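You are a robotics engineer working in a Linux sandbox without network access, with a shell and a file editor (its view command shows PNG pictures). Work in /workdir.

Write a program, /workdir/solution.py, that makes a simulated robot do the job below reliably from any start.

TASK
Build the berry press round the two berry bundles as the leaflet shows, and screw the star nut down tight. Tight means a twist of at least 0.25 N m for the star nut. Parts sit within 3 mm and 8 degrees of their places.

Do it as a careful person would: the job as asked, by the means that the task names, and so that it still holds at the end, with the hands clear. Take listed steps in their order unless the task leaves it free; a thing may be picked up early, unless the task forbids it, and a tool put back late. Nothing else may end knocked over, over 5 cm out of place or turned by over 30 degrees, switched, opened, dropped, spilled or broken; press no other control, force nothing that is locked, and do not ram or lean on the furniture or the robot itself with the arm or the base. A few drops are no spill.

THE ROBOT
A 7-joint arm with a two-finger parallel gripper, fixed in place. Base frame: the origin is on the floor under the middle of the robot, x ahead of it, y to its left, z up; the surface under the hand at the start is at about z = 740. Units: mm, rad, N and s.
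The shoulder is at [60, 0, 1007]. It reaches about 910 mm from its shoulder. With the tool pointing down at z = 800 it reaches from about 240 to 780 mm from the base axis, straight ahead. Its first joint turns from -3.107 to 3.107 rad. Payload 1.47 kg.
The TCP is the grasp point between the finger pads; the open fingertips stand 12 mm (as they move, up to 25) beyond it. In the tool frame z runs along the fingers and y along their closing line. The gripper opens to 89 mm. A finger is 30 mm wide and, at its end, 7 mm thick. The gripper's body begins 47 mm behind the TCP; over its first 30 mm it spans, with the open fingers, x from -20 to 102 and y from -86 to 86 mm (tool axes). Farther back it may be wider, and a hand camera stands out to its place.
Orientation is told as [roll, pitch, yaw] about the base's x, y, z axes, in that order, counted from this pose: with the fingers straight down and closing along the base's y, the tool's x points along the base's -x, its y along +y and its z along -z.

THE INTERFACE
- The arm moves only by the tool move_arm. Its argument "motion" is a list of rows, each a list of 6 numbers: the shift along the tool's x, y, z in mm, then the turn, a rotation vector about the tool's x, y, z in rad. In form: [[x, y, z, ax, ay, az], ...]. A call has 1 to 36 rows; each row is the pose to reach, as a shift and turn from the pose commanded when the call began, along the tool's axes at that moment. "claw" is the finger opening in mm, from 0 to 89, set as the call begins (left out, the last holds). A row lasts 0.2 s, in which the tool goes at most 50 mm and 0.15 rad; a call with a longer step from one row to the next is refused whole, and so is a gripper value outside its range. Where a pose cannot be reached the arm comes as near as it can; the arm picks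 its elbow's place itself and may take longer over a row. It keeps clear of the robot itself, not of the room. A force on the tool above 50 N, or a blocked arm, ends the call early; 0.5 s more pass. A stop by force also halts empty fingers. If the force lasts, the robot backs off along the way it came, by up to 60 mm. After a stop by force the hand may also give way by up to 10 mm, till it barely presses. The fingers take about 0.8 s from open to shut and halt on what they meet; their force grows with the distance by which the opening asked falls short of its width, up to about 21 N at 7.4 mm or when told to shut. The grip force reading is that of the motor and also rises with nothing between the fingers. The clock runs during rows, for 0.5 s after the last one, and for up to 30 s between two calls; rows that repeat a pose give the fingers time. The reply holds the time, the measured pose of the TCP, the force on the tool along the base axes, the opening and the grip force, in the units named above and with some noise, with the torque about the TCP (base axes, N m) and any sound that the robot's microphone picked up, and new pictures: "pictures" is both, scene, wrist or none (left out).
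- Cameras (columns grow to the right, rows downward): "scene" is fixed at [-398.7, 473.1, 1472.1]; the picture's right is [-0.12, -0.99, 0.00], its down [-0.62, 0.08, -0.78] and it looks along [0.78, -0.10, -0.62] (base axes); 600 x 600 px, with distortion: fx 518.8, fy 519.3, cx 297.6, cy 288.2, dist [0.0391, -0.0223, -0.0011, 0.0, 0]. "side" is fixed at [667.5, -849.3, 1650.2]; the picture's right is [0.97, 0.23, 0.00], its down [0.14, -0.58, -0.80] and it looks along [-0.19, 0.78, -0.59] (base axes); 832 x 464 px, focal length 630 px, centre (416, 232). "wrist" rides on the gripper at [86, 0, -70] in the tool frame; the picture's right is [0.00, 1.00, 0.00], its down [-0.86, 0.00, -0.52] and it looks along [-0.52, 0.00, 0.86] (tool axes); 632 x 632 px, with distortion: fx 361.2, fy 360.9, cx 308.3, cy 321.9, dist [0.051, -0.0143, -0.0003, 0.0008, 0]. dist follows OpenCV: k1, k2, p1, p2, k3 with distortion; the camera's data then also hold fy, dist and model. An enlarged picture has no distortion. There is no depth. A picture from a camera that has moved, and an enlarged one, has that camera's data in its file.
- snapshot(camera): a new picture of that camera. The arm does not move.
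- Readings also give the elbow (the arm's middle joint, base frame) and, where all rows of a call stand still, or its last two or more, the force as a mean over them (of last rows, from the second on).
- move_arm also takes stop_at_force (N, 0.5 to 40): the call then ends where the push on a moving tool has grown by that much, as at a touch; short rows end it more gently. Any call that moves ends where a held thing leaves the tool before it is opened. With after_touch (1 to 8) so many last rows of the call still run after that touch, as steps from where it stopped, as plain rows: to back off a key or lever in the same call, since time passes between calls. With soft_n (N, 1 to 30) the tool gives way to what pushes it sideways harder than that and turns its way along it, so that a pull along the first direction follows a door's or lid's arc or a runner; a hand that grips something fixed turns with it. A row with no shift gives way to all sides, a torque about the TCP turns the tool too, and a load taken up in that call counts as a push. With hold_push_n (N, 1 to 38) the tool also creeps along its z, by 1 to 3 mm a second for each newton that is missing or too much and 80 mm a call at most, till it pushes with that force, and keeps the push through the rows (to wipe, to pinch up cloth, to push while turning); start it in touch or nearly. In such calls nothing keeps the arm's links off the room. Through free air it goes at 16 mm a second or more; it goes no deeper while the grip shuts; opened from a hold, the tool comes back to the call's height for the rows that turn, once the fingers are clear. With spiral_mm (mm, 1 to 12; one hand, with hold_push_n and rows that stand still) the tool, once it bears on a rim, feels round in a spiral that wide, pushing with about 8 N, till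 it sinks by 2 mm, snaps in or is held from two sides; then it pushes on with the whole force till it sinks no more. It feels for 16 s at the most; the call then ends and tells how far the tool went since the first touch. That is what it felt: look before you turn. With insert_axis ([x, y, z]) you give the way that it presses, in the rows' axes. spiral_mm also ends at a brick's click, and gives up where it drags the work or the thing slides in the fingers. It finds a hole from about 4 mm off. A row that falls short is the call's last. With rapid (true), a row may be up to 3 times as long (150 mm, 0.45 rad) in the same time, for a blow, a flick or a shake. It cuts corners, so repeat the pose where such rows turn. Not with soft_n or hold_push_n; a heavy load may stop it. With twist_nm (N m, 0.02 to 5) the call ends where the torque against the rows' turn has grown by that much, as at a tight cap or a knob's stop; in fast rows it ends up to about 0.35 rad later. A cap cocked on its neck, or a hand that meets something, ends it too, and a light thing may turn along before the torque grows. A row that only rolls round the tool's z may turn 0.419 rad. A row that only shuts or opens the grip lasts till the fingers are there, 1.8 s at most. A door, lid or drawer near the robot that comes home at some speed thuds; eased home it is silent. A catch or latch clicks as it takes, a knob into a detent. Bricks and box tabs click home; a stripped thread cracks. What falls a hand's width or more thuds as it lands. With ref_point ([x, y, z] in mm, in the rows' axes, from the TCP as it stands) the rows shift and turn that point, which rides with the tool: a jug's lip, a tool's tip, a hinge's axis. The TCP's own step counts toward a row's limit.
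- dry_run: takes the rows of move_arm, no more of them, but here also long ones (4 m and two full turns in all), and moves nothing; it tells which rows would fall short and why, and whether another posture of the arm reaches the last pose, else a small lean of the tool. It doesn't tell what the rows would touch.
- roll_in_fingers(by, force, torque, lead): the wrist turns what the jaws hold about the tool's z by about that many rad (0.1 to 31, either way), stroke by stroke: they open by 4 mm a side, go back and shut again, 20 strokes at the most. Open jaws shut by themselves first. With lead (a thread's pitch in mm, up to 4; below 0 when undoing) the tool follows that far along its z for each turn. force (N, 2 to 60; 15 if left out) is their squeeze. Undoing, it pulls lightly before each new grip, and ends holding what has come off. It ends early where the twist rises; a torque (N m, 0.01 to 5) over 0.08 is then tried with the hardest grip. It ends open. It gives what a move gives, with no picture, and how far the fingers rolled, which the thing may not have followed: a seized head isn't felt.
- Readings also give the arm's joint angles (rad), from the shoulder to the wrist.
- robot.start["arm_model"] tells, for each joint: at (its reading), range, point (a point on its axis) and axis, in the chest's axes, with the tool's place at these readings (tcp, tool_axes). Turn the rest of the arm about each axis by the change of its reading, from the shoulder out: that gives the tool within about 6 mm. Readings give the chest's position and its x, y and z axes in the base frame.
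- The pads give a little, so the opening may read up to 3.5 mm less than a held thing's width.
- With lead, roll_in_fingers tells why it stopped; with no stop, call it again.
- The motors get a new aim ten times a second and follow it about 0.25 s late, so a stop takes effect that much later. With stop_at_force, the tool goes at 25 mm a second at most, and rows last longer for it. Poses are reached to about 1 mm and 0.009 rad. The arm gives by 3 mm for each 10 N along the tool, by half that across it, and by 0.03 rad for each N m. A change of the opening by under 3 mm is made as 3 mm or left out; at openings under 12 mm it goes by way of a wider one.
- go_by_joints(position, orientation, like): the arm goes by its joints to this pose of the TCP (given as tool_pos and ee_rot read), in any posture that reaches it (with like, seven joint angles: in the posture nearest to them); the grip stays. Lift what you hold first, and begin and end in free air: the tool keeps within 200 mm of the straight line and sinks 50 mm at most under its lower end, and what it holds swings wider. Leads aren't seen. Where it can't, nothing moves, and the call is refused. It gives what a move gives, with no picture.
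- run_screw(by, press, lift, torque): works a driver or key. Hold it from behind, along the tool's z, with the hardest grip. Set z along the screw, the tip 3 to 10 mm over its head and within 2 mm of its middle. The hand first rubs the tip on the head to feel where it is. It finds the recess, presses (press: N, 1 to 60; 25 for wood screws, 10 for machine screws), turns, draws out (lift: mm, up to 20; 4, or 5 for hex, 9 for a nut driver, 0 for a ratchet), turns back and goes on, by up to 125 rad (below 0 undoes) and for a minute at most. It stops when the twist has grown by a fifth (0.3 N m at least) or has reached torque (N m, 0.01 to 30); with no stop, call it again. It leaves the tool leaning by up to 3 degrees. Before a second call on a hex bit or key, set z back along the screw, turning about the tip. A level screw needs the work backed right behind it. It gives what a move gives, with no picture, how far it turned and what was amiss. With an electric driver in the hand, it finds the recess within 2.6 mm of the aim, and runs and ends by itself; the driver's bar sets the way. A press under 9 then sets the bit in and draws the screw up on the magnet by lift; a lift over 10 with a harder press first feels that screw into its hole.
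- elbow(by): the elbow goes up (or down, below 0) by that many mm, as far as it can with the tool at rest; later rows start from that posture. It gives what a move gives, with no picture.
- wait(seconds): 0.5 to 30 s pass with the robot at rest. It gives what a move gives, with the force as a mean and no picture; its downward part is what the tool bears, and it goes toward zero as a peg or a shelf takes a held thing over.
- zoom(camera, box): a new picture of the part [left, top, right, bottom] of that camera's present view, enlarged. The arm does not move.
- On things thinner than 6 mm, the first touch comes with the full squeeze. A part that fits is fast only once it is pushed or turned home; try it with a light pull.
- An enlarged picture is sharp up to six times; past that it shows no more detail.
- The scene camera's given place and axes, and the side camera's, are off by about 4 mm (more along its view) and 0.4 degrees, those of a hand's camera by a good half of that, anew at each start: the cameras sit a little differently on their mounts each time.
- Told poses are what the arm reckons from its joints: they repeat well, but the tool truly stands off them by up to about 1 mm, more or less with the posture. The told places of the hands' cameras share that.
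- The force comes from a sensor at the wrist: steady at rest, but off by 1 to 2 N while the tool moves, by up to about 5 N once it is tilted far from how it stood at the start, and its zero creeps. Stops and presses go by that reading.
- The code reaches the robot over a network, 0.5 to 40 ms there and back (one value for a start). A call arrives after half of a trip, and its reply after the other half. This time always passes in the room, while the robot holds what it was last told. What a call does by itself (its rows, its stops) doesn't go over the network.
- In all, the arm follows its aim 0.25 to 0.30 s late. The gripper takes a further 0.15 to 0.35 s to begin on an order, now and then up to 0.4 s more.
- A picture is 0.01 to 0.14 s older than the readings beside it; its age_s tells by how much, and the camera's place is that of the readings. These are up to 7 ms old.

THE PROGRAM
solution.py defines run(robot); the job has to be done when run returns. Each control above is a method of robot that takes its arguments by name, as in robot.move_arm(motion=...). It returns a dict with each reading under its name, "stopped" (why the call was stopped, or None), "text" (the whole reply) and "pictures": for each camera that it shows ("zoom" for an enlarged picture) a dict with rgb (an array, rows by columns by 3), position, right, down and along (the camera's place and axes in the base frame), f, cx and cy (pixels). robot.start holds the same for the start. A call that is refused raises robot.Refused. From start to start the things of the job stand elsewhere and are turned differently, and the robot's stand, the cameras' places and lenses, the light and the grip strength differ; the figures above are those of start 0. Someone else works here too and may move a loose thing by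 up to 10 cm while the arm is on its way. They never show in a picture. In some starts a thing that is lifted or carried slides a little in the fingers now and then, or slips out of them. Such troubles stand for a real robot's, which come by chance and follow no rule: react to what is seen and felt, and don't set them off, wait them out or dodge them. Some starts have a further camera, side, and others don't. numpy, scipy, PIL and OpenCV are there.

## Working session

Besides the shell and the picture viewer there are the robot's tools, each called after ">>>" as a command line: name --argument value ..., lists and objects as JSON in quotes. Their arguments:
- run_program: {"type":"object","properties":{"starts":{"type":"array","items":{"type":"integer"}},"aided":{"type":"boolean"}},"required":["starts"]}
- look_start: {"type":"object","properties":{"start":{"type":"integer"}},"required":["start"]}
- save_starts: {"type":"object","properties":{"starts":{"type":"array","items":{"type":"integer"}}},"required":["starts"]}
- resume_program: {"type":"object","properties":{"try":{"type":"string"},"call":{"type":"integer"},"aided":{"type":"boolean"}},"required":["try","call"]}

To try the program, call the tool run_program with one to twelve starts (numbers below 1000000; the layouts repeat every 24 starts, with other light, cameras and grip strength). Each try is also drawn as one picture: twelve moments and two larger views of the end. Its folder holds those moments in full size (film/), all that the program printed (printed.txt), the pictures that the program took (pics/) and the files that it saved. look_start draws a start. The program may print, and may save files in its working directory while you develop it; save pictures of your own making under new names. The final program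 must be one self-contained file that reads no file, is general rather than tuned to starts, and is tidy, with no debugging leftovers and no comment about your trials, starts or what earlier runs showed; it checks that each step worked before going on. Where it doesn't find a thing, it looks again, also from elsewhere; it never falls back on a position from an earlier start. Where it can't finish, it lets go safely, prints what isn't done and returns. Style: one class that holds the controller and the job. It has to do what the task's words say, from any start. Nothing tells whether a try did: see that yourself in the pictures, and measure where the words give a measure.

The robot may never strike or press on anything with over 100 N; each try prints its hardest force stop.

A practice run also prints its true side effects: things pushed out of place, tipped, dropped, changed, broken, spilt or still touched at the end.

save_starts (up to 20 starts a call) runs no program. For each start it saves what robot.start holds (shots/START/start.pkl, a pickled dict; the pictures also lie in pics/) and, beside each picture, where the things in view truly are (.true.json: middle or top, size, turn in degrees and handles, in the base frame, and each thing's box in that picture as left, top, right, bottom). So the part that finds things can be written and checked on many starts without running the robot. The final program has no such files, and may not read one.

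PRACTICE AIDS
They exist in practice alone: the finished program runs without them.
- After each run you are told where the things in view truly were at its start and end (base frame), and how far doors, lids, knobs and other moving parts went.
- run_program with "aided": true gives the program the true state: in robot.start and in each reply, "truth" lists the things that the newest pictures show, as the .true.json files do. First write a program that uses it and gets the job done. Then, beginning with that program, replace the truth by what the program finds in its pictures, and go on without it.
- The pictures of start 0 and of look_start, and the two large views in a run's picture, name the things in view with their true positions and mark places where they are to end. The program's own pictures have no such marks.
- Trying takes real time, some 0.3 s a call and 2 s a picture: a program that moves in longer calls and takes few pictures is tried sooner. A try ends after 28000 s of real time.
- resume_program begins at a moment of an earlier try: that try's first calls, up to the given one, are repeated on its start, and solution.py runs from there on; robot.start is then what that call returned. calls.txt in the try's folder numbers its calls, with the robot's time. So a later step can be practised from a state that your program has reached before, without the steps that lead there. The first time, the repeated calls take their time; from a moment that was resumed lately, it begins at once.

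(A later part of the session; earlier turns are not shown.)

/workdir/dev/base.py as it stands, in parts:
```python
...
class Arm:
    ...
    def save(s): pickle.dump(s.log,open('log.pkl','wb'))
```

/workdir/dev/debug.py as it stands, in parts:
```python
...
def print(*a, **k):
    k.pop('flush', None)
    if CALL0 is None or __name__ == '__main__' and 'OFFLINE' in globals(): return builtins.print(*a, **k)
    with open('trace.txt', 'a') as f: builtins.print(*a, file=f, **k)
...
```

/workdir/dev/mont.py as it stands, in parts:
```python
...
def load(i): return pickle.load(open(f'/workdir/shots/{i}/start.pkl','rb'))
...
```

View /tmp/f1.png

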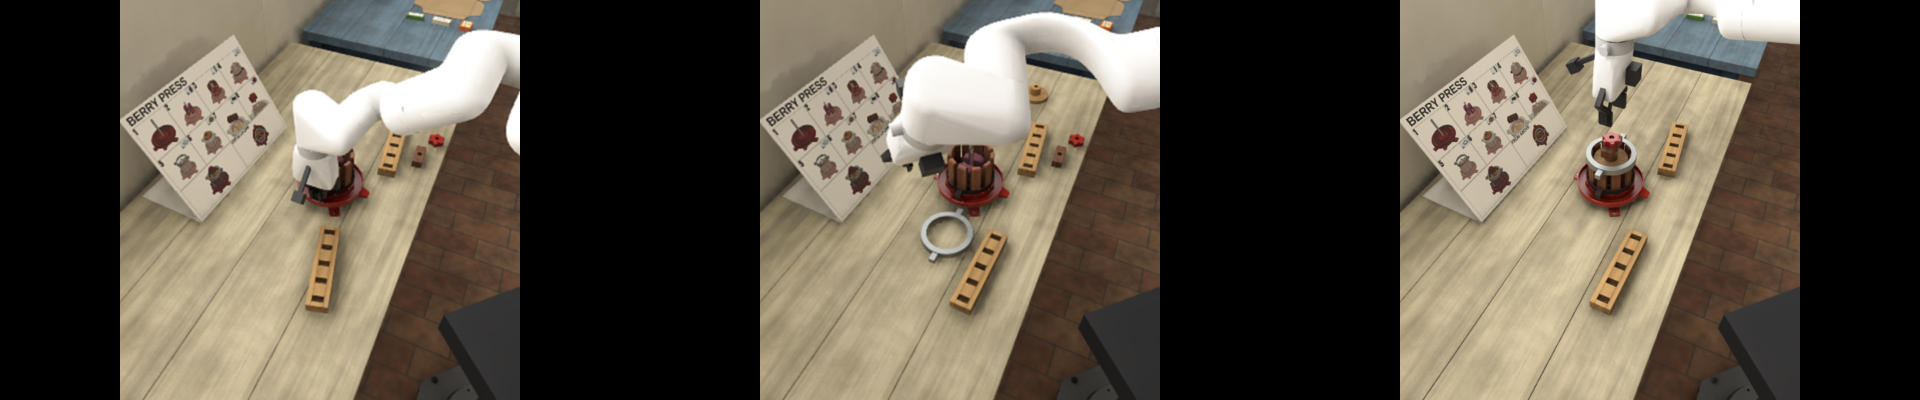

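View /tmp/f2.png

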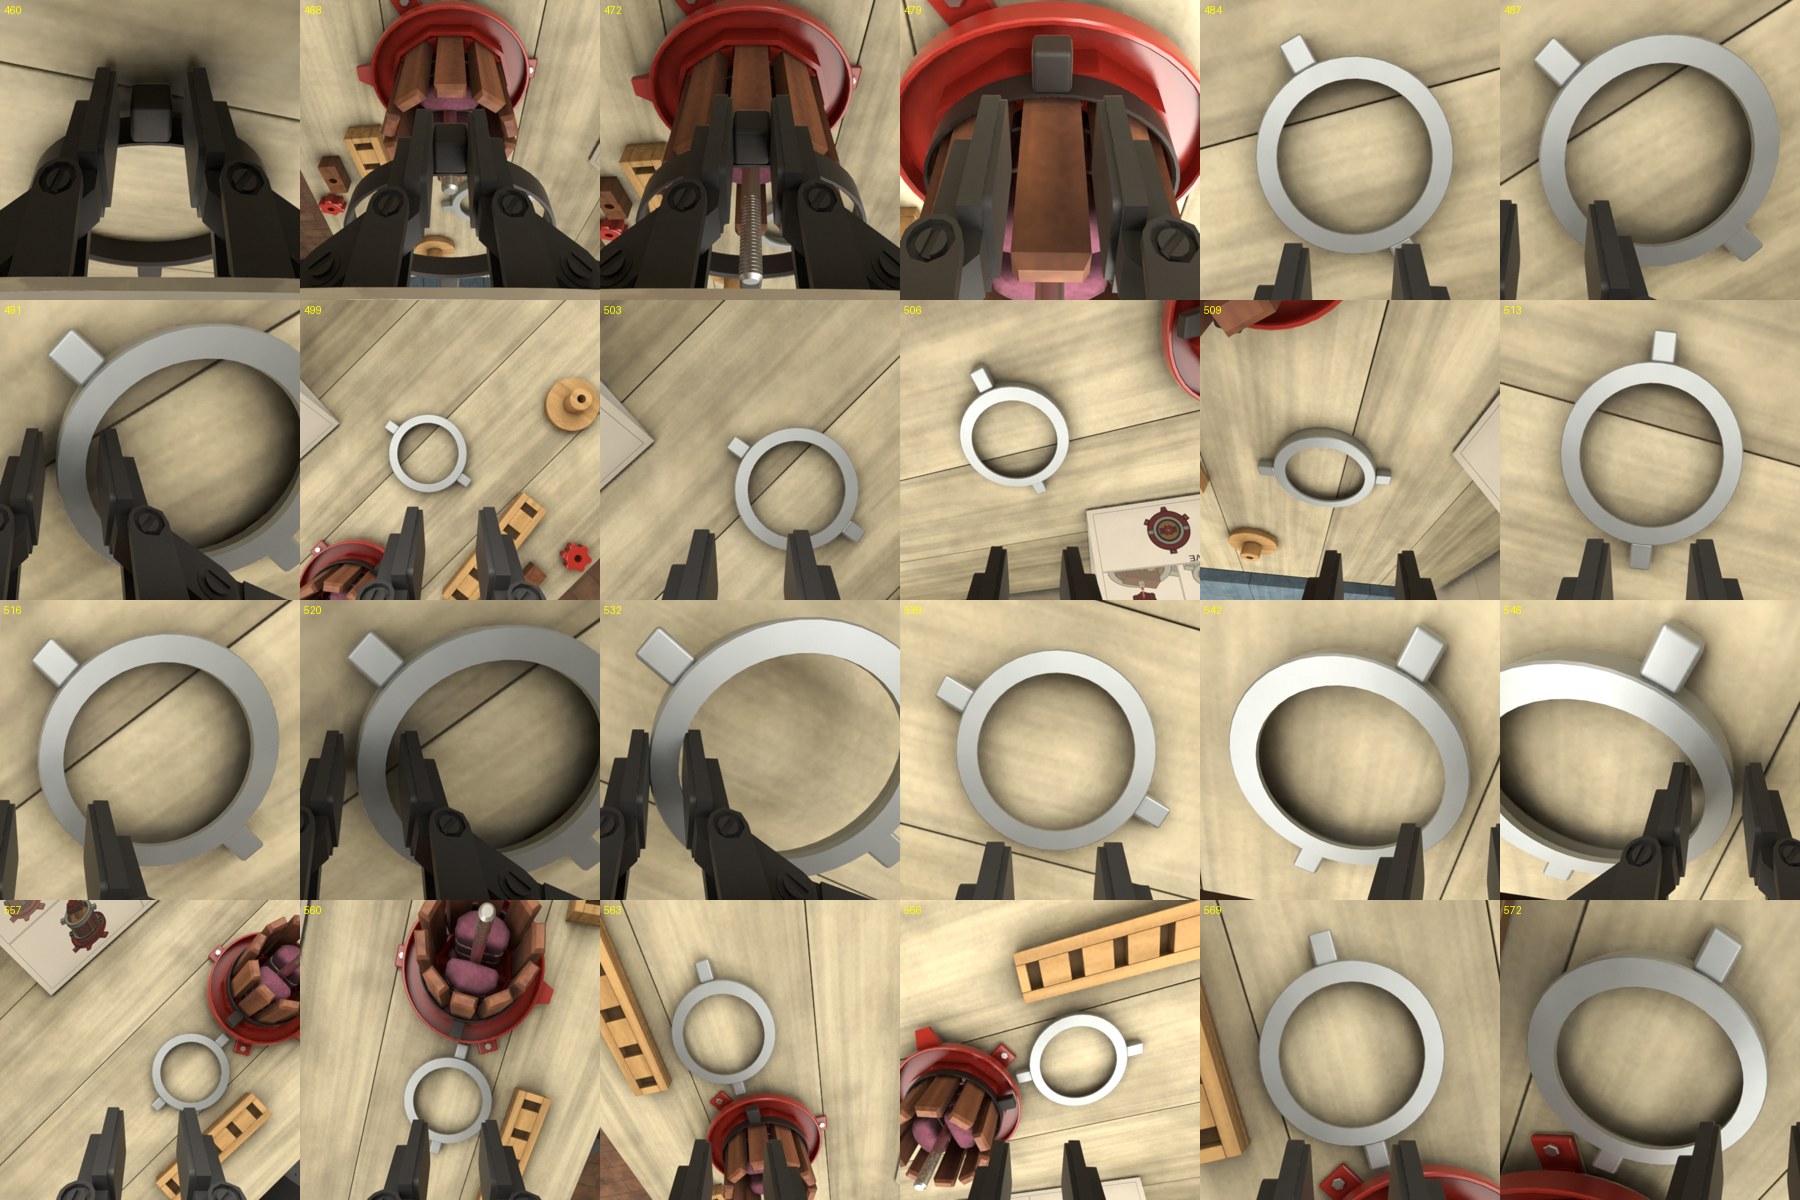

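```bash
cd /workdir; sed -n 780,1293p src/c_job.py
```

```text
        part.pose = match.pose
        self.in_hand = inv(self.tool) @ part.pose
        return view

    def trace(self, *items, **named):
        pass

    # ------------------------------------------------------------ choosing grips

    def obstacles_round(self, spot, without):
        points = self.obstacles(without)
        return points[norm((points - spot)[:, :2], axis=1) < 420]

    def strain(self, tool, width, points, least):
        """What it costs for the hand to come straight to this pose and work there; None if there is no room."""
        if tool[2, 2] > -0.3:
            return None
        gaps = []
        for back, play in ((0, 0), (0, PLAY), (12, PLAY), (30, PLAY), (60, PLAY)):
            gaps.append(self.clearance(tool @ at(z=-back), hand_boxes(width + play), points))
            if gaps[-1] < least:
                return None
        return 6 / min(gaps + [6]) - 1

    def ways_in(self, part, place, slack):
        """The grips with which the part can be put into this place, the easiest first, up to a slack in cost."""
        kind, ways = KINDS[part.kind], []
        points = self.obstacles_round(self.base.pose[:3, 3], part)
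        for grip, turn in product(sorted(kind.grips, key=lambda grip: grip.cost), kind.turns):
            if ways and grip.cost > min(way.cost for way in ways) + slack:
                break
            for drop in kind.drops:
                tool = self.base.pose @ place @ turn @ at(z=drop) @ grip.tool
                strain = self.strain(tool, grip.width, points, 1.0)
                if strain is None:
                    continue
                joints = self.reach(tool, shifted(tool, UP * kind.looks[0]), tool @ at(z=-50))
                if joints is not None:
                    winding = (joints[6] + 3) / 3 if part.kind == 'nut' else 0
                    ways.append(Record(grip=grip, support=self.base, place=place @ turn, drop=drop, looks=kind.looks,
                                       joints=joints, cost=grip.cost + strain + drop / 4 + winding))
                    if strain < 0.5:
                        break
        return sorted(ways, key=lambda way: way.cost)

    def access(self, part, pose, grip, points):
        """The cost and joint angles of taking the part at this pose, or of leaving it there; None if impossible."""
        tool = pose @ grip.tool
        strain = self.strain(tool, grip.width, points, 1.5)
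        if strain is None or box_gap(hand_boxes(grip.width + PLAY), apply(inv(grip.tool), POINTS[part.kind])) < 1:
            return None
        joints = self.reach(tool, tool @ at(z=-65), shifted(tool, 30 * UP))
        return None if joints is None else Record(cost=strain, joints=joints)

    def direct_plan(self, part, pose, ways):
        """The easiest way to take the part at this pose and put it in its place with one grip."""
        best, known = None, {}
        points = self.obstacles_round(pose[:3, 3], part)
        for way, (index, turn) in product(ways, enumerate(alike(part.kind))):
            if best and way.cost >= best.cost:
                break
            if (id(way.grip), index) not in known:
                known[id(way.grip), index] = self.access(part, pose @ turn, way.grip, points)
            pick = known[id(way.grip), index]
            if pick:
                winding = abs(pick.joints[6] - way.joints[6]) + abs(pick.joints[6] - self.reading['joint angles'][6])
                cost = way.cost + pick.cost + winding / 10
                if not best or cost < best.cost:
                    best = Record(turn=turn, way=way, cost=cost)
        return best

    def table_stops(self, part, lie):
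        """Groups of places, a free spot on the table each, where the part can be put down lying in this way."""
        size = norm(apply(resting(part.kind, lie, np.zeros(2)), POINTS[part.kind])[:, :2], axis=1).max()
        spots = level_grid([*self.base.pose[:2, 3], TABLE_Z], 700, 20).reshape(-1, 3)
        reach = norm((spots - self.shoulder)[:, :2], axis=1)
        spots = spots[(reach > 380) & (reach < 690) & (self.from_edge(spots) > size + 25)]
        room = cKDTree(self.obstacles(part)[:, :2]).query(spots[:, :2])[0] - size
        merit = np.minimum(room, 90) - 0.08 * norm((spots - part.pose[:3, 3])[:, :2], axis=1)
        chosen = []
        for k in np.argsort(-merit):
            if room[k] > 8 and len(chosen) < 8 and all(norm(spots[k] - spot) > 70 for spot in chosen):
                chosen.append(spots[k])
        return [[Record(support=None, place=resting(part.kind, turn @ lie, spot), drop=0.0, looks=(30,))
                 for turn in evenly(12)] for spot in chosen]

    def rack_slots(self):
        return [(rack, slot) for rack in self.things if rack.kind == 'rack' for slot in RACK_SLOTS]

    def stops(self, part):
        """Groups of places where the part can be stood upright for a new grip; for a stave, the empty rack slots."""
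        if part.kind != 'stave':
            return self.table_stops(part, at())
        staves = [middle('stave', other.pose) for other in self.others(part) if other.kind == 'stave']
        slots = [(rack, slot) for rack, slot in self.rack_slots()
                 if all(norm(middle('stave', rack.pose @ slot) - stave) > 15 for stave in staves)]
        slots.sort(key=lambda item: norm(apply(item[0].pose, item[1][:3, 3]) - self.shoulder))
        return [[Record(support=rack, place=slot @ turn, drop=1.0, looks=(110, 26)) for turn in evenly(2)]
                for rack, slot in slots]

    def picks(self, part, pose, known=None):
        """The easiest of these grips, or of its usual ones, that can take the part at this pose."""
        kind, points, picks = KINDS[part.kind], self.obstacles_round(pose[:3, 3], part), []
        known = known or kind.grips + kind.spare + (level_grips(pose) if part.kind == 'bundle' else [])
        for grip, turn in product(sorted(known, key=lambda grip: grip.cost), alike(part.kind)):
            pick = self.access(part, pose @ turn, grip, points) if len(picks) < 40 else None
            if pick:
                picks.append(Record(grip=grip, turn=turn, joints=pick.joints, cost=grip.cost + pick.cost))
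        return sorted(picks, key=lambda pick: pick.cost)

    def ways_aside(self, part, picks, group):
        """For each stop of a group, the easiest of these picks that can leave the part there; the easiest first."""
        plans = []
        for stop in group:
            points = self.obstacles_round(pose_of(stop)[:3, 3], part)
            for pick in picks:
                there = self.access(part, pose_of(stop), pick.grip, points)
                if there:
                    cost = pick.cost + there.cost + np.abs(there.joints - pick.joints)[4:].sum() / 4
                    plans.append(Record(turn=pick.turn, way=Record(grip=pick.grip, **vars(stop)), cost=cost))
                    break
        return sorted(plans, key=lambda plan: plan.cost)

    def staged_plan(self, part, pose, ways):
        """The easiest way to take the part at this pose to a stop from which one more grip puts it in its place."""
        picks = self.picks(part, pose)
        for group in self.stops(part) if picks else []:
            plans = []
            for plan in self.ways_aside(part, picks, group):
                onward = self.direct_plan(part, pose_of(plan.way), ways[:40])
                if onward:
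                    plan.cost += onward.cost
                    plans.append(plan)
            if plans:
                return min(plans, key=lambda plan: plan.cost)
        return None

    def rescue_plan(self, part):
        """Any way to take a part that hangs or leans somewhere and put it on the table, if need be as it is."""
        for pick in self.picks(part, part.pose, pinch_grips(part.kind))[:10]:
            for lie in KINDS[part.kind].lies + [part.pose @ pick.turn]:
                for group in self.table_stops(part, lie)[:2]:
                    for plan in self.ways_aside(part, [pick], group):
                        return plan
        return None

    def plan(self, part, place):
        """How to grip the part and where to take it: to its place, to a stop on the way, or to a freer spot."""
        ways = self.ways_in(part, place, 3.5)
        if not ways:
            return None
        direct = self.direct_plan(part, part.pose, ways)
        if direct and direct.cost < ways[0].cost + 3.5:
            return direct
        staged = self.staged_plan(part, part.pose, ways)
        if direct or staged:
            return direct if direct and (not staged or direct.cost < staged.cost + 2) else staged
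        picks, aside = self.picks(part, part.pose), None
        for lie in nearest_lies(part.kind, part.pose) if picks else []:
            for group in self.table_stops(part, lie)[:4]:
                for plan in self.ways_aside(part, picks, group):
                    if self.staged_plan(part, pose_of(plan.way), ways):
                        return plan
                    aside = aside or plan
        return self.direct_plan(part, part.pose, self.ways_in(part, place, np.inf)) or aside or self.rescue_plan(part)

    # ------------------------------------------------------------ handling

    def holding(self):
        return max(1.5, self.grip_width - 7) < self.opening < self.grip_width + 5

    def held_height(self):
        return (inv(self.base.pose) @ self.tool @ self.in_hand)[2, 3]

    def lose(self, part):
        part.last_pose, part.pose = part.pose, None

    def draw_clear(self):
        """Slides the held part out from under the base's tray, if it reaches under it."""
        points, tray, obstacles = points_of(self.held), points_of(self.base), self.obstacles(self.held)
        tray, around = cKDTree(tray[tray[:, 2] > TABLE_Z + 12, :2]), cKDTree(obstacles)
        low = points[points[:, 2] < TABLE_Z + 17]
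        outward = np.arctan2(*(self.held.pose - self.base.pose)[1::-1, 3])
        shifts = [apply(at(yaw=outward + turn), [length, 0, 1])
                  for length in range(0, 60, 5) for turn in (0, 0.5, -0.5, 1, -1)]
        shifts = [shift for shift in shifts if tray.query((low + shift)[:, :2])[0].min(initial=9) > 4]
        if not shifts or not shifts[0][:2].any():
            return True

        def room(shift):
            hand = self.clearance(shifted(self.tool, shift + 3 * UP), hand_boxes(self.opening), obstacles)
            return min(around.query(points + shift)[0].min(), hand, 4)

        return self.move(shifted(self.tool, max(shifts, key=room)), 4, stop_at_force=8)

    def lift(self):
        """Raises the held part straight up, clear of what it stood in or beside."""
        if not self.draw_clear():
            return False
        points, obstacles = apply(self.tool @ self.in_hand, POINTS[self.held.kind]), self.obstacles(self.held)
        beside = obstacles[cKDTree(points[:, :2]).query(obstacles[:, :2])[0] < 15]
        rises = np.arange(beside[:, 2].max(initial=0) - points[:, 2].min() + 12, 30, -20)
        rise = next((rise for rise in rises if self.reach(shifted(self.tool, UP * rise)) is not None), 30)
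        return self.move(shifted(self.tool, UP * rise), 5, stop_at_force=15)

    def close_on(self, part, grip):
        """Brings the open fingers round the part and shuts them; draws back if they do not get hold of it."""
        tool = part.pose @ grip.tool
        self.move(tool @ at(z=-45))
        if not self.move(tool, 5, stop_at_force=5):
            grip.cost += 0.5
        elif self.confirm(part):
            self.set_fingers(0)
            self.grip_width = grip.width
            self.trace('gripped', part, width=grip.width, opening=self.opening, force=self.reading['grasp_force'])
            if self.holding():
                return True
            grip.cost += 0.5
            self.set_fingers(grip.width + PLAY)
        self.move(tool @ at(z=-65), 10)
        return False

    def true_up_racks(self, part):
        """Corrects a rack's place by a closely measured stave that stands upright in it."""
        for rack, slot in self.rack_slots() if part.kind == 'stave' and abs(part.pose[2, 2]) > 0.9995 else []:
            error = middle('stave', part.pose) - middle('stave', rack.pose @ slot)
            if norm(error) < 6:
                self.trace('trued', rack, error=error)
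                rack.pose = shifted(rack.pose, error * [1, 1, 0])

    def pick(self, part, grip, turn):
        """Takes the part; False if it was not where it was thought to be or the grip failed."""
        part.pose = part.pose @ turn
        if not self.travel(part.pose @ grip.tool @ at(z=-65)):
            grip.cost += 2
            return False
        self.set_fingers(grip.width + PLAY)
        if self.confirm(part) and self.close_on(part, grip):
            self.held, self.in_hand = part, inv(self.tool) @ part.pose
            self.true_up_racks(part)
            return True
        grip.cost += 0.5
        self.remeasure(part)
        return False

    def let_go(self):
        self.held.pose, self.held = self.tool @ self.in_hand, None
        self.set_fingers(self.grip_width + PLAY)
        self.move(self.tool @ at(z=-50), 12)

    def line_up(self, way):
        """Looks at the held part and at what is to take it; gives the pose that the part is to get."""
        if not way.support:
            self.measure_held()
            return way.place
        support = way.support
        points = points_of(support)
        view = self.measure_held(points[norm((points - apply(support.pose, way.place[:3, 3]))[:, :2], axis=1) < 70])
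        match = fit([view], MESHES[support.kind], support.pose, [1, 1, 1, 0.002, 0.002, 0.01], self.near(support),
                    reaches=(1.5, 1, 0.7, 0.4, 0.3))
        self.trace('base', support, view, match.pose, quality=match.quality, off=untwist(inv(support.pose) @ match.pose))
        return (match.pose if match.quality > 0.5 else support.pose) @ way.place

    def can_finish(self, way, goal):
        """Whether the hand, with the part sitting as it does, has room and reach to bring it to the goal."""
        tool = shifted(goal, UP * way.drop) @ inv(self.in_hand)
        as_planned = np.abs(untwist(self.in_hand @ way.grip.tool) / [6, 6, 6, 0.05, 0.05, 0.05]).max() < 1
        return (self.strain(tool, self.grip_width, self.obstacles(self.held), 0.3) is not None
                and (as_planned or self.reach(tool, shifted(tool, UP * way.looks[0])) is not None))

    def lower(self, tool):
        """Lowers the held part to this pose; if it lands on the spindle's tip, it feels round for it with its hole."""
        if self.move(tool, 2.5, stop_at_force=5) or self.held.kind not in ('plate', 'block') or not self.holding():
            return
        if abs(self.held_height() - SPINDLE_TOP) < 8:
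            down = (-self.tool[2, :3]).tolist()
            self.note(self.robot.move_arm(motion=[[0.0] * 6] * 3, hold_push_n=4, spiral_mm=4, insert_axis=down))
            self.trace('note', self.held, left=(self.tool - tool)[:3, 3], force=self.reading['ft_force'])
            self.move(shifted(self.tool, UP * (tool - self.tool)[2, 3]), 2.5, stop_at_force=5)

    def deliver(self, way):
        """Lines the held part up and lowers it until it is home; False if it is not."""
        goal = pose_of(way)

        def above(height):
            return shifted(goal, UP * height) @ inv(self.in_hand)

        if not self.travel(above(way.looks[0])):
            return False
        for nudge in (0, 2, -2):
            for height in way.looks:
                if height != way.looks[0] and not self.move(above(height), 5, stop_at_force=5):
                    break
                if not self.holding():
                    return False
                goal = shifted(self.line_up(way), nudge * unit(self.tool[:3, 0] * [1, 1, 0]))
                if not self.can_finish(way, goal):
                    self.move(shifted(self.tool, UP * (way.looks[0] - height)), 8)
                    return False
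                if np.abs(untwist(inv(self.tool) @ above(height)) / [1, 1, 4, 0.02, 0.02, 0.02]).max() > 0.5:
                    self.move(above(height), 5, rest=1)
            else:
                self.lower(above(way.drop))
                self.trace('lowered', self.held, left=(self.tool - above(way.drop))[:3, 3], force=self.reading['ft_force'])
                if (self.tool - above(0))[2, 3] < max(8, way.drop + 2.5):
                    return self.holding()
            if not self.holding():
                return False
            self.move(shifted(self.tool, UP * (above(way.looks[0]) - self.tool)[2, 3]), 8)
        return False

    def tip_down(self, place):
        """Tips the held top hoop until its far side rests on the staves, so that it cannot swing into them."""
        _, side, depth = self.in_hand[:3, 3]
        pivot, angle = at(z=depth - 7), (self.held_height() - place[2, 3]) / (2 * side)
        self.move(self.tool @ pivot @ rolled(angle) @ inv(pivot), rest=1, stop_at_force=5)
        self.trace('tipped', self.held, angle=angle, force=self.reading['ft_force'], moment=self.reading['moment'])

    def set_down(self):
        """Puts the held part on a free spot; failing that, lowers it until it touches and gives False."""
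        part = self.held
        part.pose = self.tool @ self.in_hand
        grip = Record(tool=inv(self.in_hand), width=self.grip_width)
        hold = [Record(grip=grip, turn=at(), joints=np.array(self.reading['joint angles']), cost=0)]
        groups = self.stops(part) + self.table_stops(part, part.pose)
        options = filter(None, (self.ways_aside(part, hold, group) for group in groups))
        delivered = any(self.holding() and self.deliver(plans[0].way) for plans in islice(options, 2))
        if not delivered and self.holding():
            lowest = apply(self.tool @ self.in_hand, POINTS[part.kind])[:, 2].min()
            self.move(shifted(self.tool, UP * (TABLE_Z - lowest)), 5, stop_at_force=4)
        self.let_go()
        return delivered

    def misfit(self, part, place):
        """The shift and turn by which the part is off its place."""
        goal = self.base.pose @ place @ at(z=20)
        errors = [untwist(inv(goal) @ part.pose @ turn @ at(z=20)) for turn in alike(part.kind)]
        return min(errors, key=lambda error: norm(error[3:]))

    def in_place(self, part, place, aside=None, turned=0.1):
        error = np.abs(self.misfit(part, place))
        return (norm(error[:2]) < (aside or part.leeway) and error[2] < 3 and error[3:5].max() < 0.06
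                and (error[5] < turned or part.kind == 'plate'))

    def slide_home(self, part, place):
        """Takes the top hoop, which lies on the staves but off its place, by a lug and slides it there."""
        part.leeway = LEEWAY
        for pick in self.picks(part, part.pose, lug_grips())[:1]:
            if self.pick(part, pick.grip, pick.turn):
                start, turn = part.pose, -self.misfit(part, place)[5]
                shift = (self.base.pose - start)[:3, 3] * [1, 1, 0]
                for share in np.linspace(0, 1, int(abs(turn) / 0.2) + 2)[1:]:
                    pose = shifted(start @ at(yaw=share * turn), share * shift)
                    if not self.move(pose @ inv(self.in_hand), 1, rest=1, stop_at_force=8):
                        break
                self.let_go()

    def seated(self, part, place):
        """Looks whether a part that has just been let go sits in its place."""
        part.pose = self.base.pose @ place
        view = self.look(points_of(part), 20)
        yaws = np.linspace(-0.3, 0.3, 7) if part.kind in ON_SPINDLE else [0]
        match = self.best_fit(part, [view], [part.pose @ at(yaw=yaw) for yaw in yaws], [0.7, 0.7, 2, 0.02, 0.02, 0.08])
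        self.trace('seated', part, view, match.pose, quality=match.quality, off=untwist(inv(part.pose) @ match.pose))
        part.pose = match.pose
        return match.quality > 0.55 and self.in_place(part, place)

    def start_thread(self):
        """Turns the held nut on the spindle under a light push; True if it then withstands a light pull."""
        self.move(shifted(self.tool, -8 * UP), 0.4, stop_at_force=3)
        angles = np.arange(0.15, min(2.7 - self.reading['joint angles'][6], 5.4), 0.15)
        self.note(self.robot.move_arm(motion=[[0, 0, 0, 0, 0, float(angle)] for angle in angles], hold_push_n=4,
                                      twist_nm=0.2, ref_point=self.in_hand[:3, 3].tolist()))
        pressed = self.tool
        self.trace('turned', self.held, h=self.held_height(), angle=angles[-1], moment=self.reading['moment'])
        if self.held_height() < SPINDLE_TOP - 8:
            # Only a nut that is upside down slips so far over the tip.
            self.in_hand = self.in_hand @ at(z=18) @ OVERTURNED
            return False
        self.move(shifted(pressed, 5 * UP), 0.4, stop_at_force=6)
        self.trace('pulled', self.held, rise=(self.tool - pressed)[2, 3], force=self.reading['ft_force'])
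        if (self.tool - pressed)[2, 3] > 2.5:
            return False
        self.note(self.robot.move_arm(motion=[[0.0] * 6] * 6, hold_push_n=1))
        return True

    def tighten(self):
        """Turns the nut down until it stands still under more than the twist asked for."""
        for _ in range(8):
            reply = self.robot.roll_in_fingers(by=4 * np.pi, lead=THREAD_PITCH, torque=1.4 * TIGHT)
            self.note(reply)
            self.trace('rolled', None, by=reply['fingers rolled'], z=self.tool[2, 3] - TABLE_Z, stopped=reply['stopped'])
            if 'torque' in str(reply['stopped']) and abs(reply['fingers rolled']) < 0.3:
                return self.held_height() < BLOCK_TOP + 6
        return False

    # ------------------------------------------------------------ the job

    def locate(self, part):
        if part.pose is not None and not self.inspect(part):
            self.lose(part)
        if part.pose is None and not self.search(part):
            raise RuntimeError(f'the {part.kind} is not to be found')

    def attempt(self, part, places):
        """Takes the part to the first free place, or to a stop on the way; gives its place once it is in one."""
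        self.locate(part)
        for place in places:
            if part.kind != 'nut' and self.in_place(part, place):
                return place
        if part.kind == 'top hoop' and self.in_place(part, places[0], 8, QUARTER):
            return self.slide_home(part, places[0])
        plan = self.plan(part, places[0])
        self.trace('plan', part, plan=plan and [plan.way.grip.tool, plan.way.grip.width, plan.way.support and plan.way.support.kind, plan.way.drop, plan.cost])
        if plan is None and part.put_off:
            raise RuntimeError(f'the {part.kind} cannot be gripped')
        part.put_off = plan is None
        if part.put_off or not self.pick(part, plan.way.grip, plan.turn):
            return None
        final = plan.way.support is self.base
        if self.lift() and self.deliver(plan.way):
            if part.kind == 'top hoop' and final:
                self.tip_down(places[0])
            if part.kind != 'nut' or not final:
                self.let_go()
                return places[0] if final and self.seated(part, plan.way.place) else None
            if self.start_thread():
                self.held = None
                return places[0]
            self.lift()
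        if self.holding():
            plan.way.grip.cost += 1
            if not self.set_down():
                self.remeasure(part)
        else:
            self.let_go()
            self.lose(part)
        return None

    def count_placed(self, kind):
        return sum(thing.kind == kind and thing.place is not None for thing in self.things)

    def rank(self, part):
        """The order for loose parts: those in the way on the base, those that stand upright, the near ones."""
        spot = middle(part.kind, part.pose)
        return (part.put_off, norm((spot - self.base.pose[:3, 3])[:2]) > 110, abs(part.pose[2, 2]) < 0.9,
                norm(spot - self.shoulder))

    def fit_next(self, kind):
        places = [place for place in KINDS[kind].places if not any(place is thing.place for thing in self.things)]
        loose = [thing for thing in self.things if thing.kind == kind and thing.place is None]
        for _ in range(14):
            for part in loose:
                if part.pose is None:
                    self.locate(part)
            part = min(loose, key=self.rank)
            part.place = self.attempt(part, places)
            if part.place is not None:
                part.pose, part.views = self.base.pose @ part.place, []
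                return
        raise RuntimeError(f'the {kind} does not go into its place')

    def survey(self):
        """Finds all the things; if one does not show, it begins again and looks from elsewhere."""
        views = [self.view_of(self.robot.start['pictures']['scene'])]
        for radius in (600, 540, 640):
            try:
                views = self.find_base(self.spot_base(views), radius)
                self.find_table(views)
                self.find_leaflet(views)
                self.calibrate(views)
                self.find_parts(views)
                return
            except RuntimeError as error:
                reason = error
            self.mount, self.table_tint = np.eye(4), np.zeros(3, np.float32)
            views = self.overview(np.linspace(-1.2, 1.2, 4), radius)
            self.things = []
        raise reason

    def build(self):
        for kind, info in KINDS.items():
            while self.count_placed(kind) < len(info.places):
                self.fit_next(kind)
        tight = self.tighten()
        self.move(self.tool @ at(z=-70), 12)
        if not tight:
            raise RuntimeError('the nut does not get tight')

    def give_up(self, reason):
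        """Puts down what the hand holds, draws the hand back and tells what is left to do."""
        try:
            if self.held and self.holding():
                self.set_down()
            else:
                self.set_fingers(self.opening + PLAY)
            self.move(shifted(self.tool, 60 * UP), 10, stop_at_force=8)
        except self.robot.Refused as refusal:
            print(f'The hand could not be drawn back: {refusal}')
        missing = [kind for kind, info in KINDS.items() if self.count_placed(kind) < len(info.places)]
        print(f'Not finished: {reason}. Still to do:', ', '.join(missing + ['tightening the nut.']))

    def work(self):
        try:
            self.survey()
            self.build()
        except Exception as reason:
            self.give_up(reason)
        else:
            print('The press is built and the star nut is tight.')


def run(robot):
    PressBuilder(robot).work()
```

```bash
cd /workdir; sed -n 425,470p src/c_job.py; sed -n 655,762p src/c_job.py; cat runs/038_start276/pics/499_zoom.json; cat runs/038_start276/printed.txt
```

```text
    def look(self, points=None, margin=12):
        """A picture from the hand camera, once the arm has come to rest, enlarged round the given points."""
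        self.note(self.robot.wait(seconds=0.5))
        size = np.array(self.lens.tone.shape[1::-1])
        low, side = np.zeros(2), size.min()
        if points is not None:
            self.lens.camera = self.tool @ self.camera_in_tool @ self.mount
            pixels = np.clip(project(self.lens, points), 0, size)
            side = np.clip(np.ptp(pixels, axis=0).max() + 2 * margin, 140, side)
            low = np.clip((pixels.min(0) + pixels.max(0) - side) / 2, 0, size - side)
        reply = self.robot.zoom(camera='wrist', box=[int(v) for v in (*low, *(low + side))])
        view = self.view_of(reply['pictures']['zoom'])
        view.hand = moved(solid(*[box(*b) for b in hand_boxes(self.opening)[:15]]), self.tool).faces
        return view

    def look_from(self, eye, yaw, pitch, points=None):
        """Takes the camera to a place, the tool turned and tipped back as given, and looks; None if it cannot."""
        tool = at(*eye, yaw) @ pitched(pitch) @ FINGERS_DOWN @ at(*-self.camera_in_tool[:3, 3])
        return self.look(points) if self.travel(tool) else None

    def look_at(self, points, slant=0.2, distance=260, earlier=(), margin=30):
        """A picture of these points from about this slant and distance, unlike the given views; None if no way."""
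        tilt = np.arccos(self.camera_in_tool[2, 2])
        centre, obstacles = (points.min(0) + points.max(0)) / 2, self.obstacles()
        leans, options = (slant, slant + 0.2, abs(slant - 0.2), slant + 0.4), []
        for turn, lean, further in product(evenly(12), leans, (0, 70, 150)):
            tool = turn @ pitched(tilt - lean) @ FINGERS_DOWN
            tool = shifted(tool, centre - apply(tool @ self.camera_in_tool, [0, -0.12 * distance, distance + further]))
            joints = self.posture(tool)
            if joints is not None and self.clearance(tool, hand_boxes(self.opening), obstacles) >= 20:
                along = (tool @ self.camera_in_tool)[:3, 2]
                alike_views = sum(max(0, 0.7 - norm(along - view.camera[:3, 2])) for view in earlier)
                travel = np.abs(joints - self.reading['joint angles']).sum()
                options.append((4 * abs(lean - slant) + further / 100 + 8 * alike_views + travel / 5, tool))
        for _, tool in sorted(options, key=lambda option: option[0])[:5]:
            if self.travel(tool):
                return self.look(points, margin)
        return None

    def overview(self, bearings, radius):
        """Pictures straight down from high above the table."""
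        tilt = np.arccos(self.camera_in_tool[2, 2])
        eyes = [apply(at(*self.shoulder[:2], TABLE_Z + 560, bearing), [radius, 0, 0]) for bearing in bearings]
        views = [self.look_from(eye, bearing + np.pi, tilt) for eye, bearing in zip(eyes, bearings)]
        return [view for view in views if view]

        view.open[:] = 1
        return evidence(view, points[None], KINDS[part.kind].colours).mean() if len(points) else 0.0

    def inspect(self, part):
        """Measures a loose part from above; False if it is not where it was thought to be."""
        view = self.look_at(points_of(part))
        if view is None:
            return False
        mesh, guesses = MESHES[part.kind], [part.pose]
        self.cover([view], [other for other in self.others(part) if other.kind != 'rack'])
        for side in (0, np.pi) if part.kind == 'bundle' else (0,):
            poses = [spun(mesh, part.pose, side + yaw) for yaw in np.linspace(-0.45, 0.45, 13)]
            guesses.append(outline_search([view], mesh, KINDS[part.kind].colours, poses, 12, 1)[1])
        match = self.best_fit(part, [view], guesses, [3, 3, 0.5, 0.005, 0.005, 0.1])
        share = self.colour_share(part, view, match.pose)
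        self.trace('inspect', part, view, match.pose, quality=match.quality, share=share)
        if match.quality < (0.45 if share > 0.6 else 0.6) or share < -0.3:
            return False
        part.pose, part.views = grounded(part.kind, match.pose), [view]
        return True

    def confirm(self, part):
        """Takes one more picture of a measured part, from where the hand is; False if the part has gone."""
        view = self.look(points_of(part), 30)
        # Pictures from different postures can disagree by a millimetre; then the new one counts alone.
        for views, least in ((part.views[-3:] + [view], 0.45), ([view], 0.7)):
            match = self.best_fit(part, views, [part.pose], [1.5, 1.5, 1, 0.02, 0.02, 0.03])
            self.trace('confirm', part, view, match.pose, quality=match.latest, mean=match.quality)
            if match.latest > least:
                part.pose, part.views = grounded(part.kind, match.pose), views
                return True
        return False

    def same_colour(self, part):
        colours = {'base': ['red'], 'rack': ['tan']} | {kind: info.colours for kind, info in KINDS.items()}
        return [other for other in self.others(part) if colours.get(other.kind) == colours[part.kind]]

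    def identify(self, part, spot):
        """Looks at a spot from three sides for a part that may stand or lie there in any way."""
        size = 45 + norm(np.ptp(POINTS[part.kind], axis=0)[[0, 2]]) / 2
        room, views = box_corners(np.array([[-size, size, -size, size, 0, 70]])) + [*spot[:2], TABLE_Z], []
        for slant in (0.2, 0.6, 0.6):
            view = self.look_at(room, slant, 320, views, 0)
            views += [view] if view else []
        return len(views) > 1 and self.recognise(part, spot, views)

    def remeasure(self, part):
        """Looks afresh at a part that may not stand as it was thought to."""
        part.last_pose = part.pose
        self.identify(part, middle(part.kind, part.pose))

    def guess_poses(self, part, spot, views):
        """Poses near a spot at which the part would fill its colour in the views, at rest on the table or not."""
        colours, votes = KINDS[part.kind].colours, []
        self.cover(views, self.same_colour(part), True)
        for view in views:
            vote = likeness(view.tint, colours) * view.open
            vote = np.where(silhouette(view, self.near(part, spot)), np.maximum(vote, 0), vote)
            votes.append(cv2.GaussianBlur(vote, (0, 0), 1.5))
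        tumbled = tumble_search(views, votes, POINTS[part.kind], np.r_[spot[:2], TABLE_Z])[:4]
        at_rest = [self.seek(views, MESHES[part.kind], colours, resting(part.kind, lie, spot), 2 * np.pi, 90)[1]
                   for lie in KINDS[part.kind].lies]
        guesses = [pose @ turn for pose in tumbled for turn in evenly(4)]
        guesses += [spun(MESHES[part.kind], pose, yaw) for pose in at_rest for yaw in (0, np.pi)]
        guesses += [self.base.pose @ KINDS[part.kind].places[0]] if part.kind in ON_SPINDLE else []
        return guesses + ([] if part.last_pose is None else [part.last_pose])

    def recognise(self, part, spot, views):
        options = dict(spread=[5, 5, 5, 0.15, 0.15, 0.15], reaches=(4, 3, 2, 1.2, 0.7, 0.4))
        match = self.best_fit(part, views, self.guess_poses(part, spot, views), **options)
        random = np.random.default_rng(0)
        for turns in (24, 1, 1):
            if match.quality < 0.88:
                pivot = at(*middle(part.kind, match.pose))
                jolts = random.normal(0, [2, 2, 3, 0.15, 0.15, 0.15], (8, 6))
                guesses = [match.pose @ turn for turn in evenly(turns)]
                guesses += [pivot @ twist(jolt) @ inv(pivot) @ match.pose for jolt in jolts]
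                match = self.best_fit(part, views, guesses, **options)
        match = self.best_fit(part, views, [match.pose], [2, 2, 2, 0.05, 0.05, 0.05])
        share = np.mean([self.colour_share(part, view, match.pose) for view in views])
        self.trace('found', part, views[-1], match.pose, quality=match.quality, share=share)
        twins = [other for other in self.others(part) if other.kind == part.kind
                 and norm((middle(part.kind, other.pose) - middle(part.kind, match.pose))[:2]) < 9]
        if match.quality < 0.56 or share < 0.05 or twins or self.from_edge(middle(part.kind, match.pose)) < 0:
            return False
        part.pose, part.views = grounded(part.kind, match.pose), views
        return True

    def search(self, part):
        """Looks for a missing part: round the spot where it was last, then over the whole table."""
        if self.tool[2, 3] < TABLE_Z + 200 and self.reach(shifted(self.tool, 80 * UP)) is not None:
            self.move(shifted(self.tool, 80 * UP), stop_at_force=8)
        for stage in range(3):
            if stage:
                spread = np.linspace(-0.3, 0.3, 2 + stage) * (1 + stage)
                views = self.overview(self.bearing(self.base.pose[:3, 3]) + spread, 700 - 100 * stage)
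            elif part.last_pose is not None:
                room = level_grid([*middle(part.kind, part.last_pose)[:2], TABLE_Z], 220, 220).reshape(-1, 3)
                views = [view for view in [self.look_at(room, 0, 430)] if view]
            else:
                continue
            self.cover(views, self.same_colour(part), True)
            spots = self.likely_spots(views, KINDS[part.kind].colours, 15) if views else []
            spots = spots[:3] + ([] if stage else [middle(part.kind, part.last_pose)])
            if any(self.identify(part, spot) for spot in spots):
                return True
        return False

{"position": [770.3, 152.0, 1169.9], "right": [-0.0016, -1.0, -0.0029], "down": [-1.0, 0.0015, 0.0006], "along": [-0.0006, 0.0029, -1.0], "f": 538.5, "cx": 315.3, "cy": 379.2, "age_s": 0.037}The press is built and the star nut is tight.
```

```bash
cd /workdir; cat > dev/episodes.py <<'E'
"""Lists the moments at which a run had to look afresh for a part, and draws the pictures round them."""
import glob, json, os, sys
from PIL import Image, ImageDraw
rows = []
for folder in sorted(glob.glob(f'runs/{sys.argv[1]}_start*')):
    calls = [line.split() for line in open(folder + '/calls.txt')]
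    zooms = [(int(c[0]), float(c[1])) for c in calls if c[3] == 'zoom']
    files = sorted(glob.glob(folder + '/pics/*_zoom.png'), key=lambda f: int(os.path.basename(f).split('_')[0]))
    assert len(files) == len(zooms), (folder, len(files), len(zooms))
    data = [json.load(open(f[:-3] + 'json')) for f in files]
    wide = [d['position'][2] > 985 and d['f'] < 1150 for d in data]
    first = next(k for k in range(len(data)) if data[k]['position'][2] < 930)
    k, found = first, []
    while k < len(data) - 2:
        if all(wide[k:k + 3]):
            end = k
            while end < len(data) and wide[end]:
                end += 1
            found.append((k, end))
            k = end
        else:
            k += 1
    print(folder, len(calls), [(zooms[a][0], zooms[a][1], b - a, int(data[a]['position'][2])) for a, b in found])
    for a, b in found:
        rows.append([(folder[-3:] + ' c%d' % zooms[j][0], files[j]) for j in (a - 3, a - 2, a - 1, a, a + 1, b - 1)])
S = 250
for page in range(0, len(rows), 7):
    part = rows[page:page + 7]
    sheet = Image.new('RGB', (6 * S, len(part) * S))
    for r, row in enumerate(part):
        for c, (label, f) in enumerate(row):
            picture = Image.open(f).convert('RGB')
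            picture.thumbnail((S, S))
            ImageDraw.Draw(picture).text((4, 4), label, fill=(0, 0, 255))
            sheet.paste(picture, (c * S, r * S))
    sheet.save(f'/tmp/ep{page // 7}.png')
print(len(rows))
E
python dev/episodes.py 038
```

```text
runs/038_start276 621 [(224, 367.0, 4, 1169), (377, 620.8, 4, 1096), (453, 766.3, 3, 1169), (507, 903.4, 5, 1169)]
runs/038_start277 508 []
runs/038_start278 481 [(370, 634.1, 4, 1096)]
runs/038_start279 513 [(310, 525.0, 4, 1083), (431, 731.1, 3, 1094)]
runs/038_start280 571 [(174, 319.9, 4, 1170), (376, 671.2, 4, 1089)]
runs/038_start281 561 [(230, 374.9, 4, 1075)]
runs/038_start282 485 []
runs/038_start283 504 [(393, 656.9, 4, 1096)]
runs/038_start284 537 [(427, 738.8, 4, 1095)]
runs/038_start285 533 [(389, 666.6, 5, 1170), (474, 841.1, 4, 1169)]
runs/038_start286 477 []
runs/038_start287 466 []
14
```

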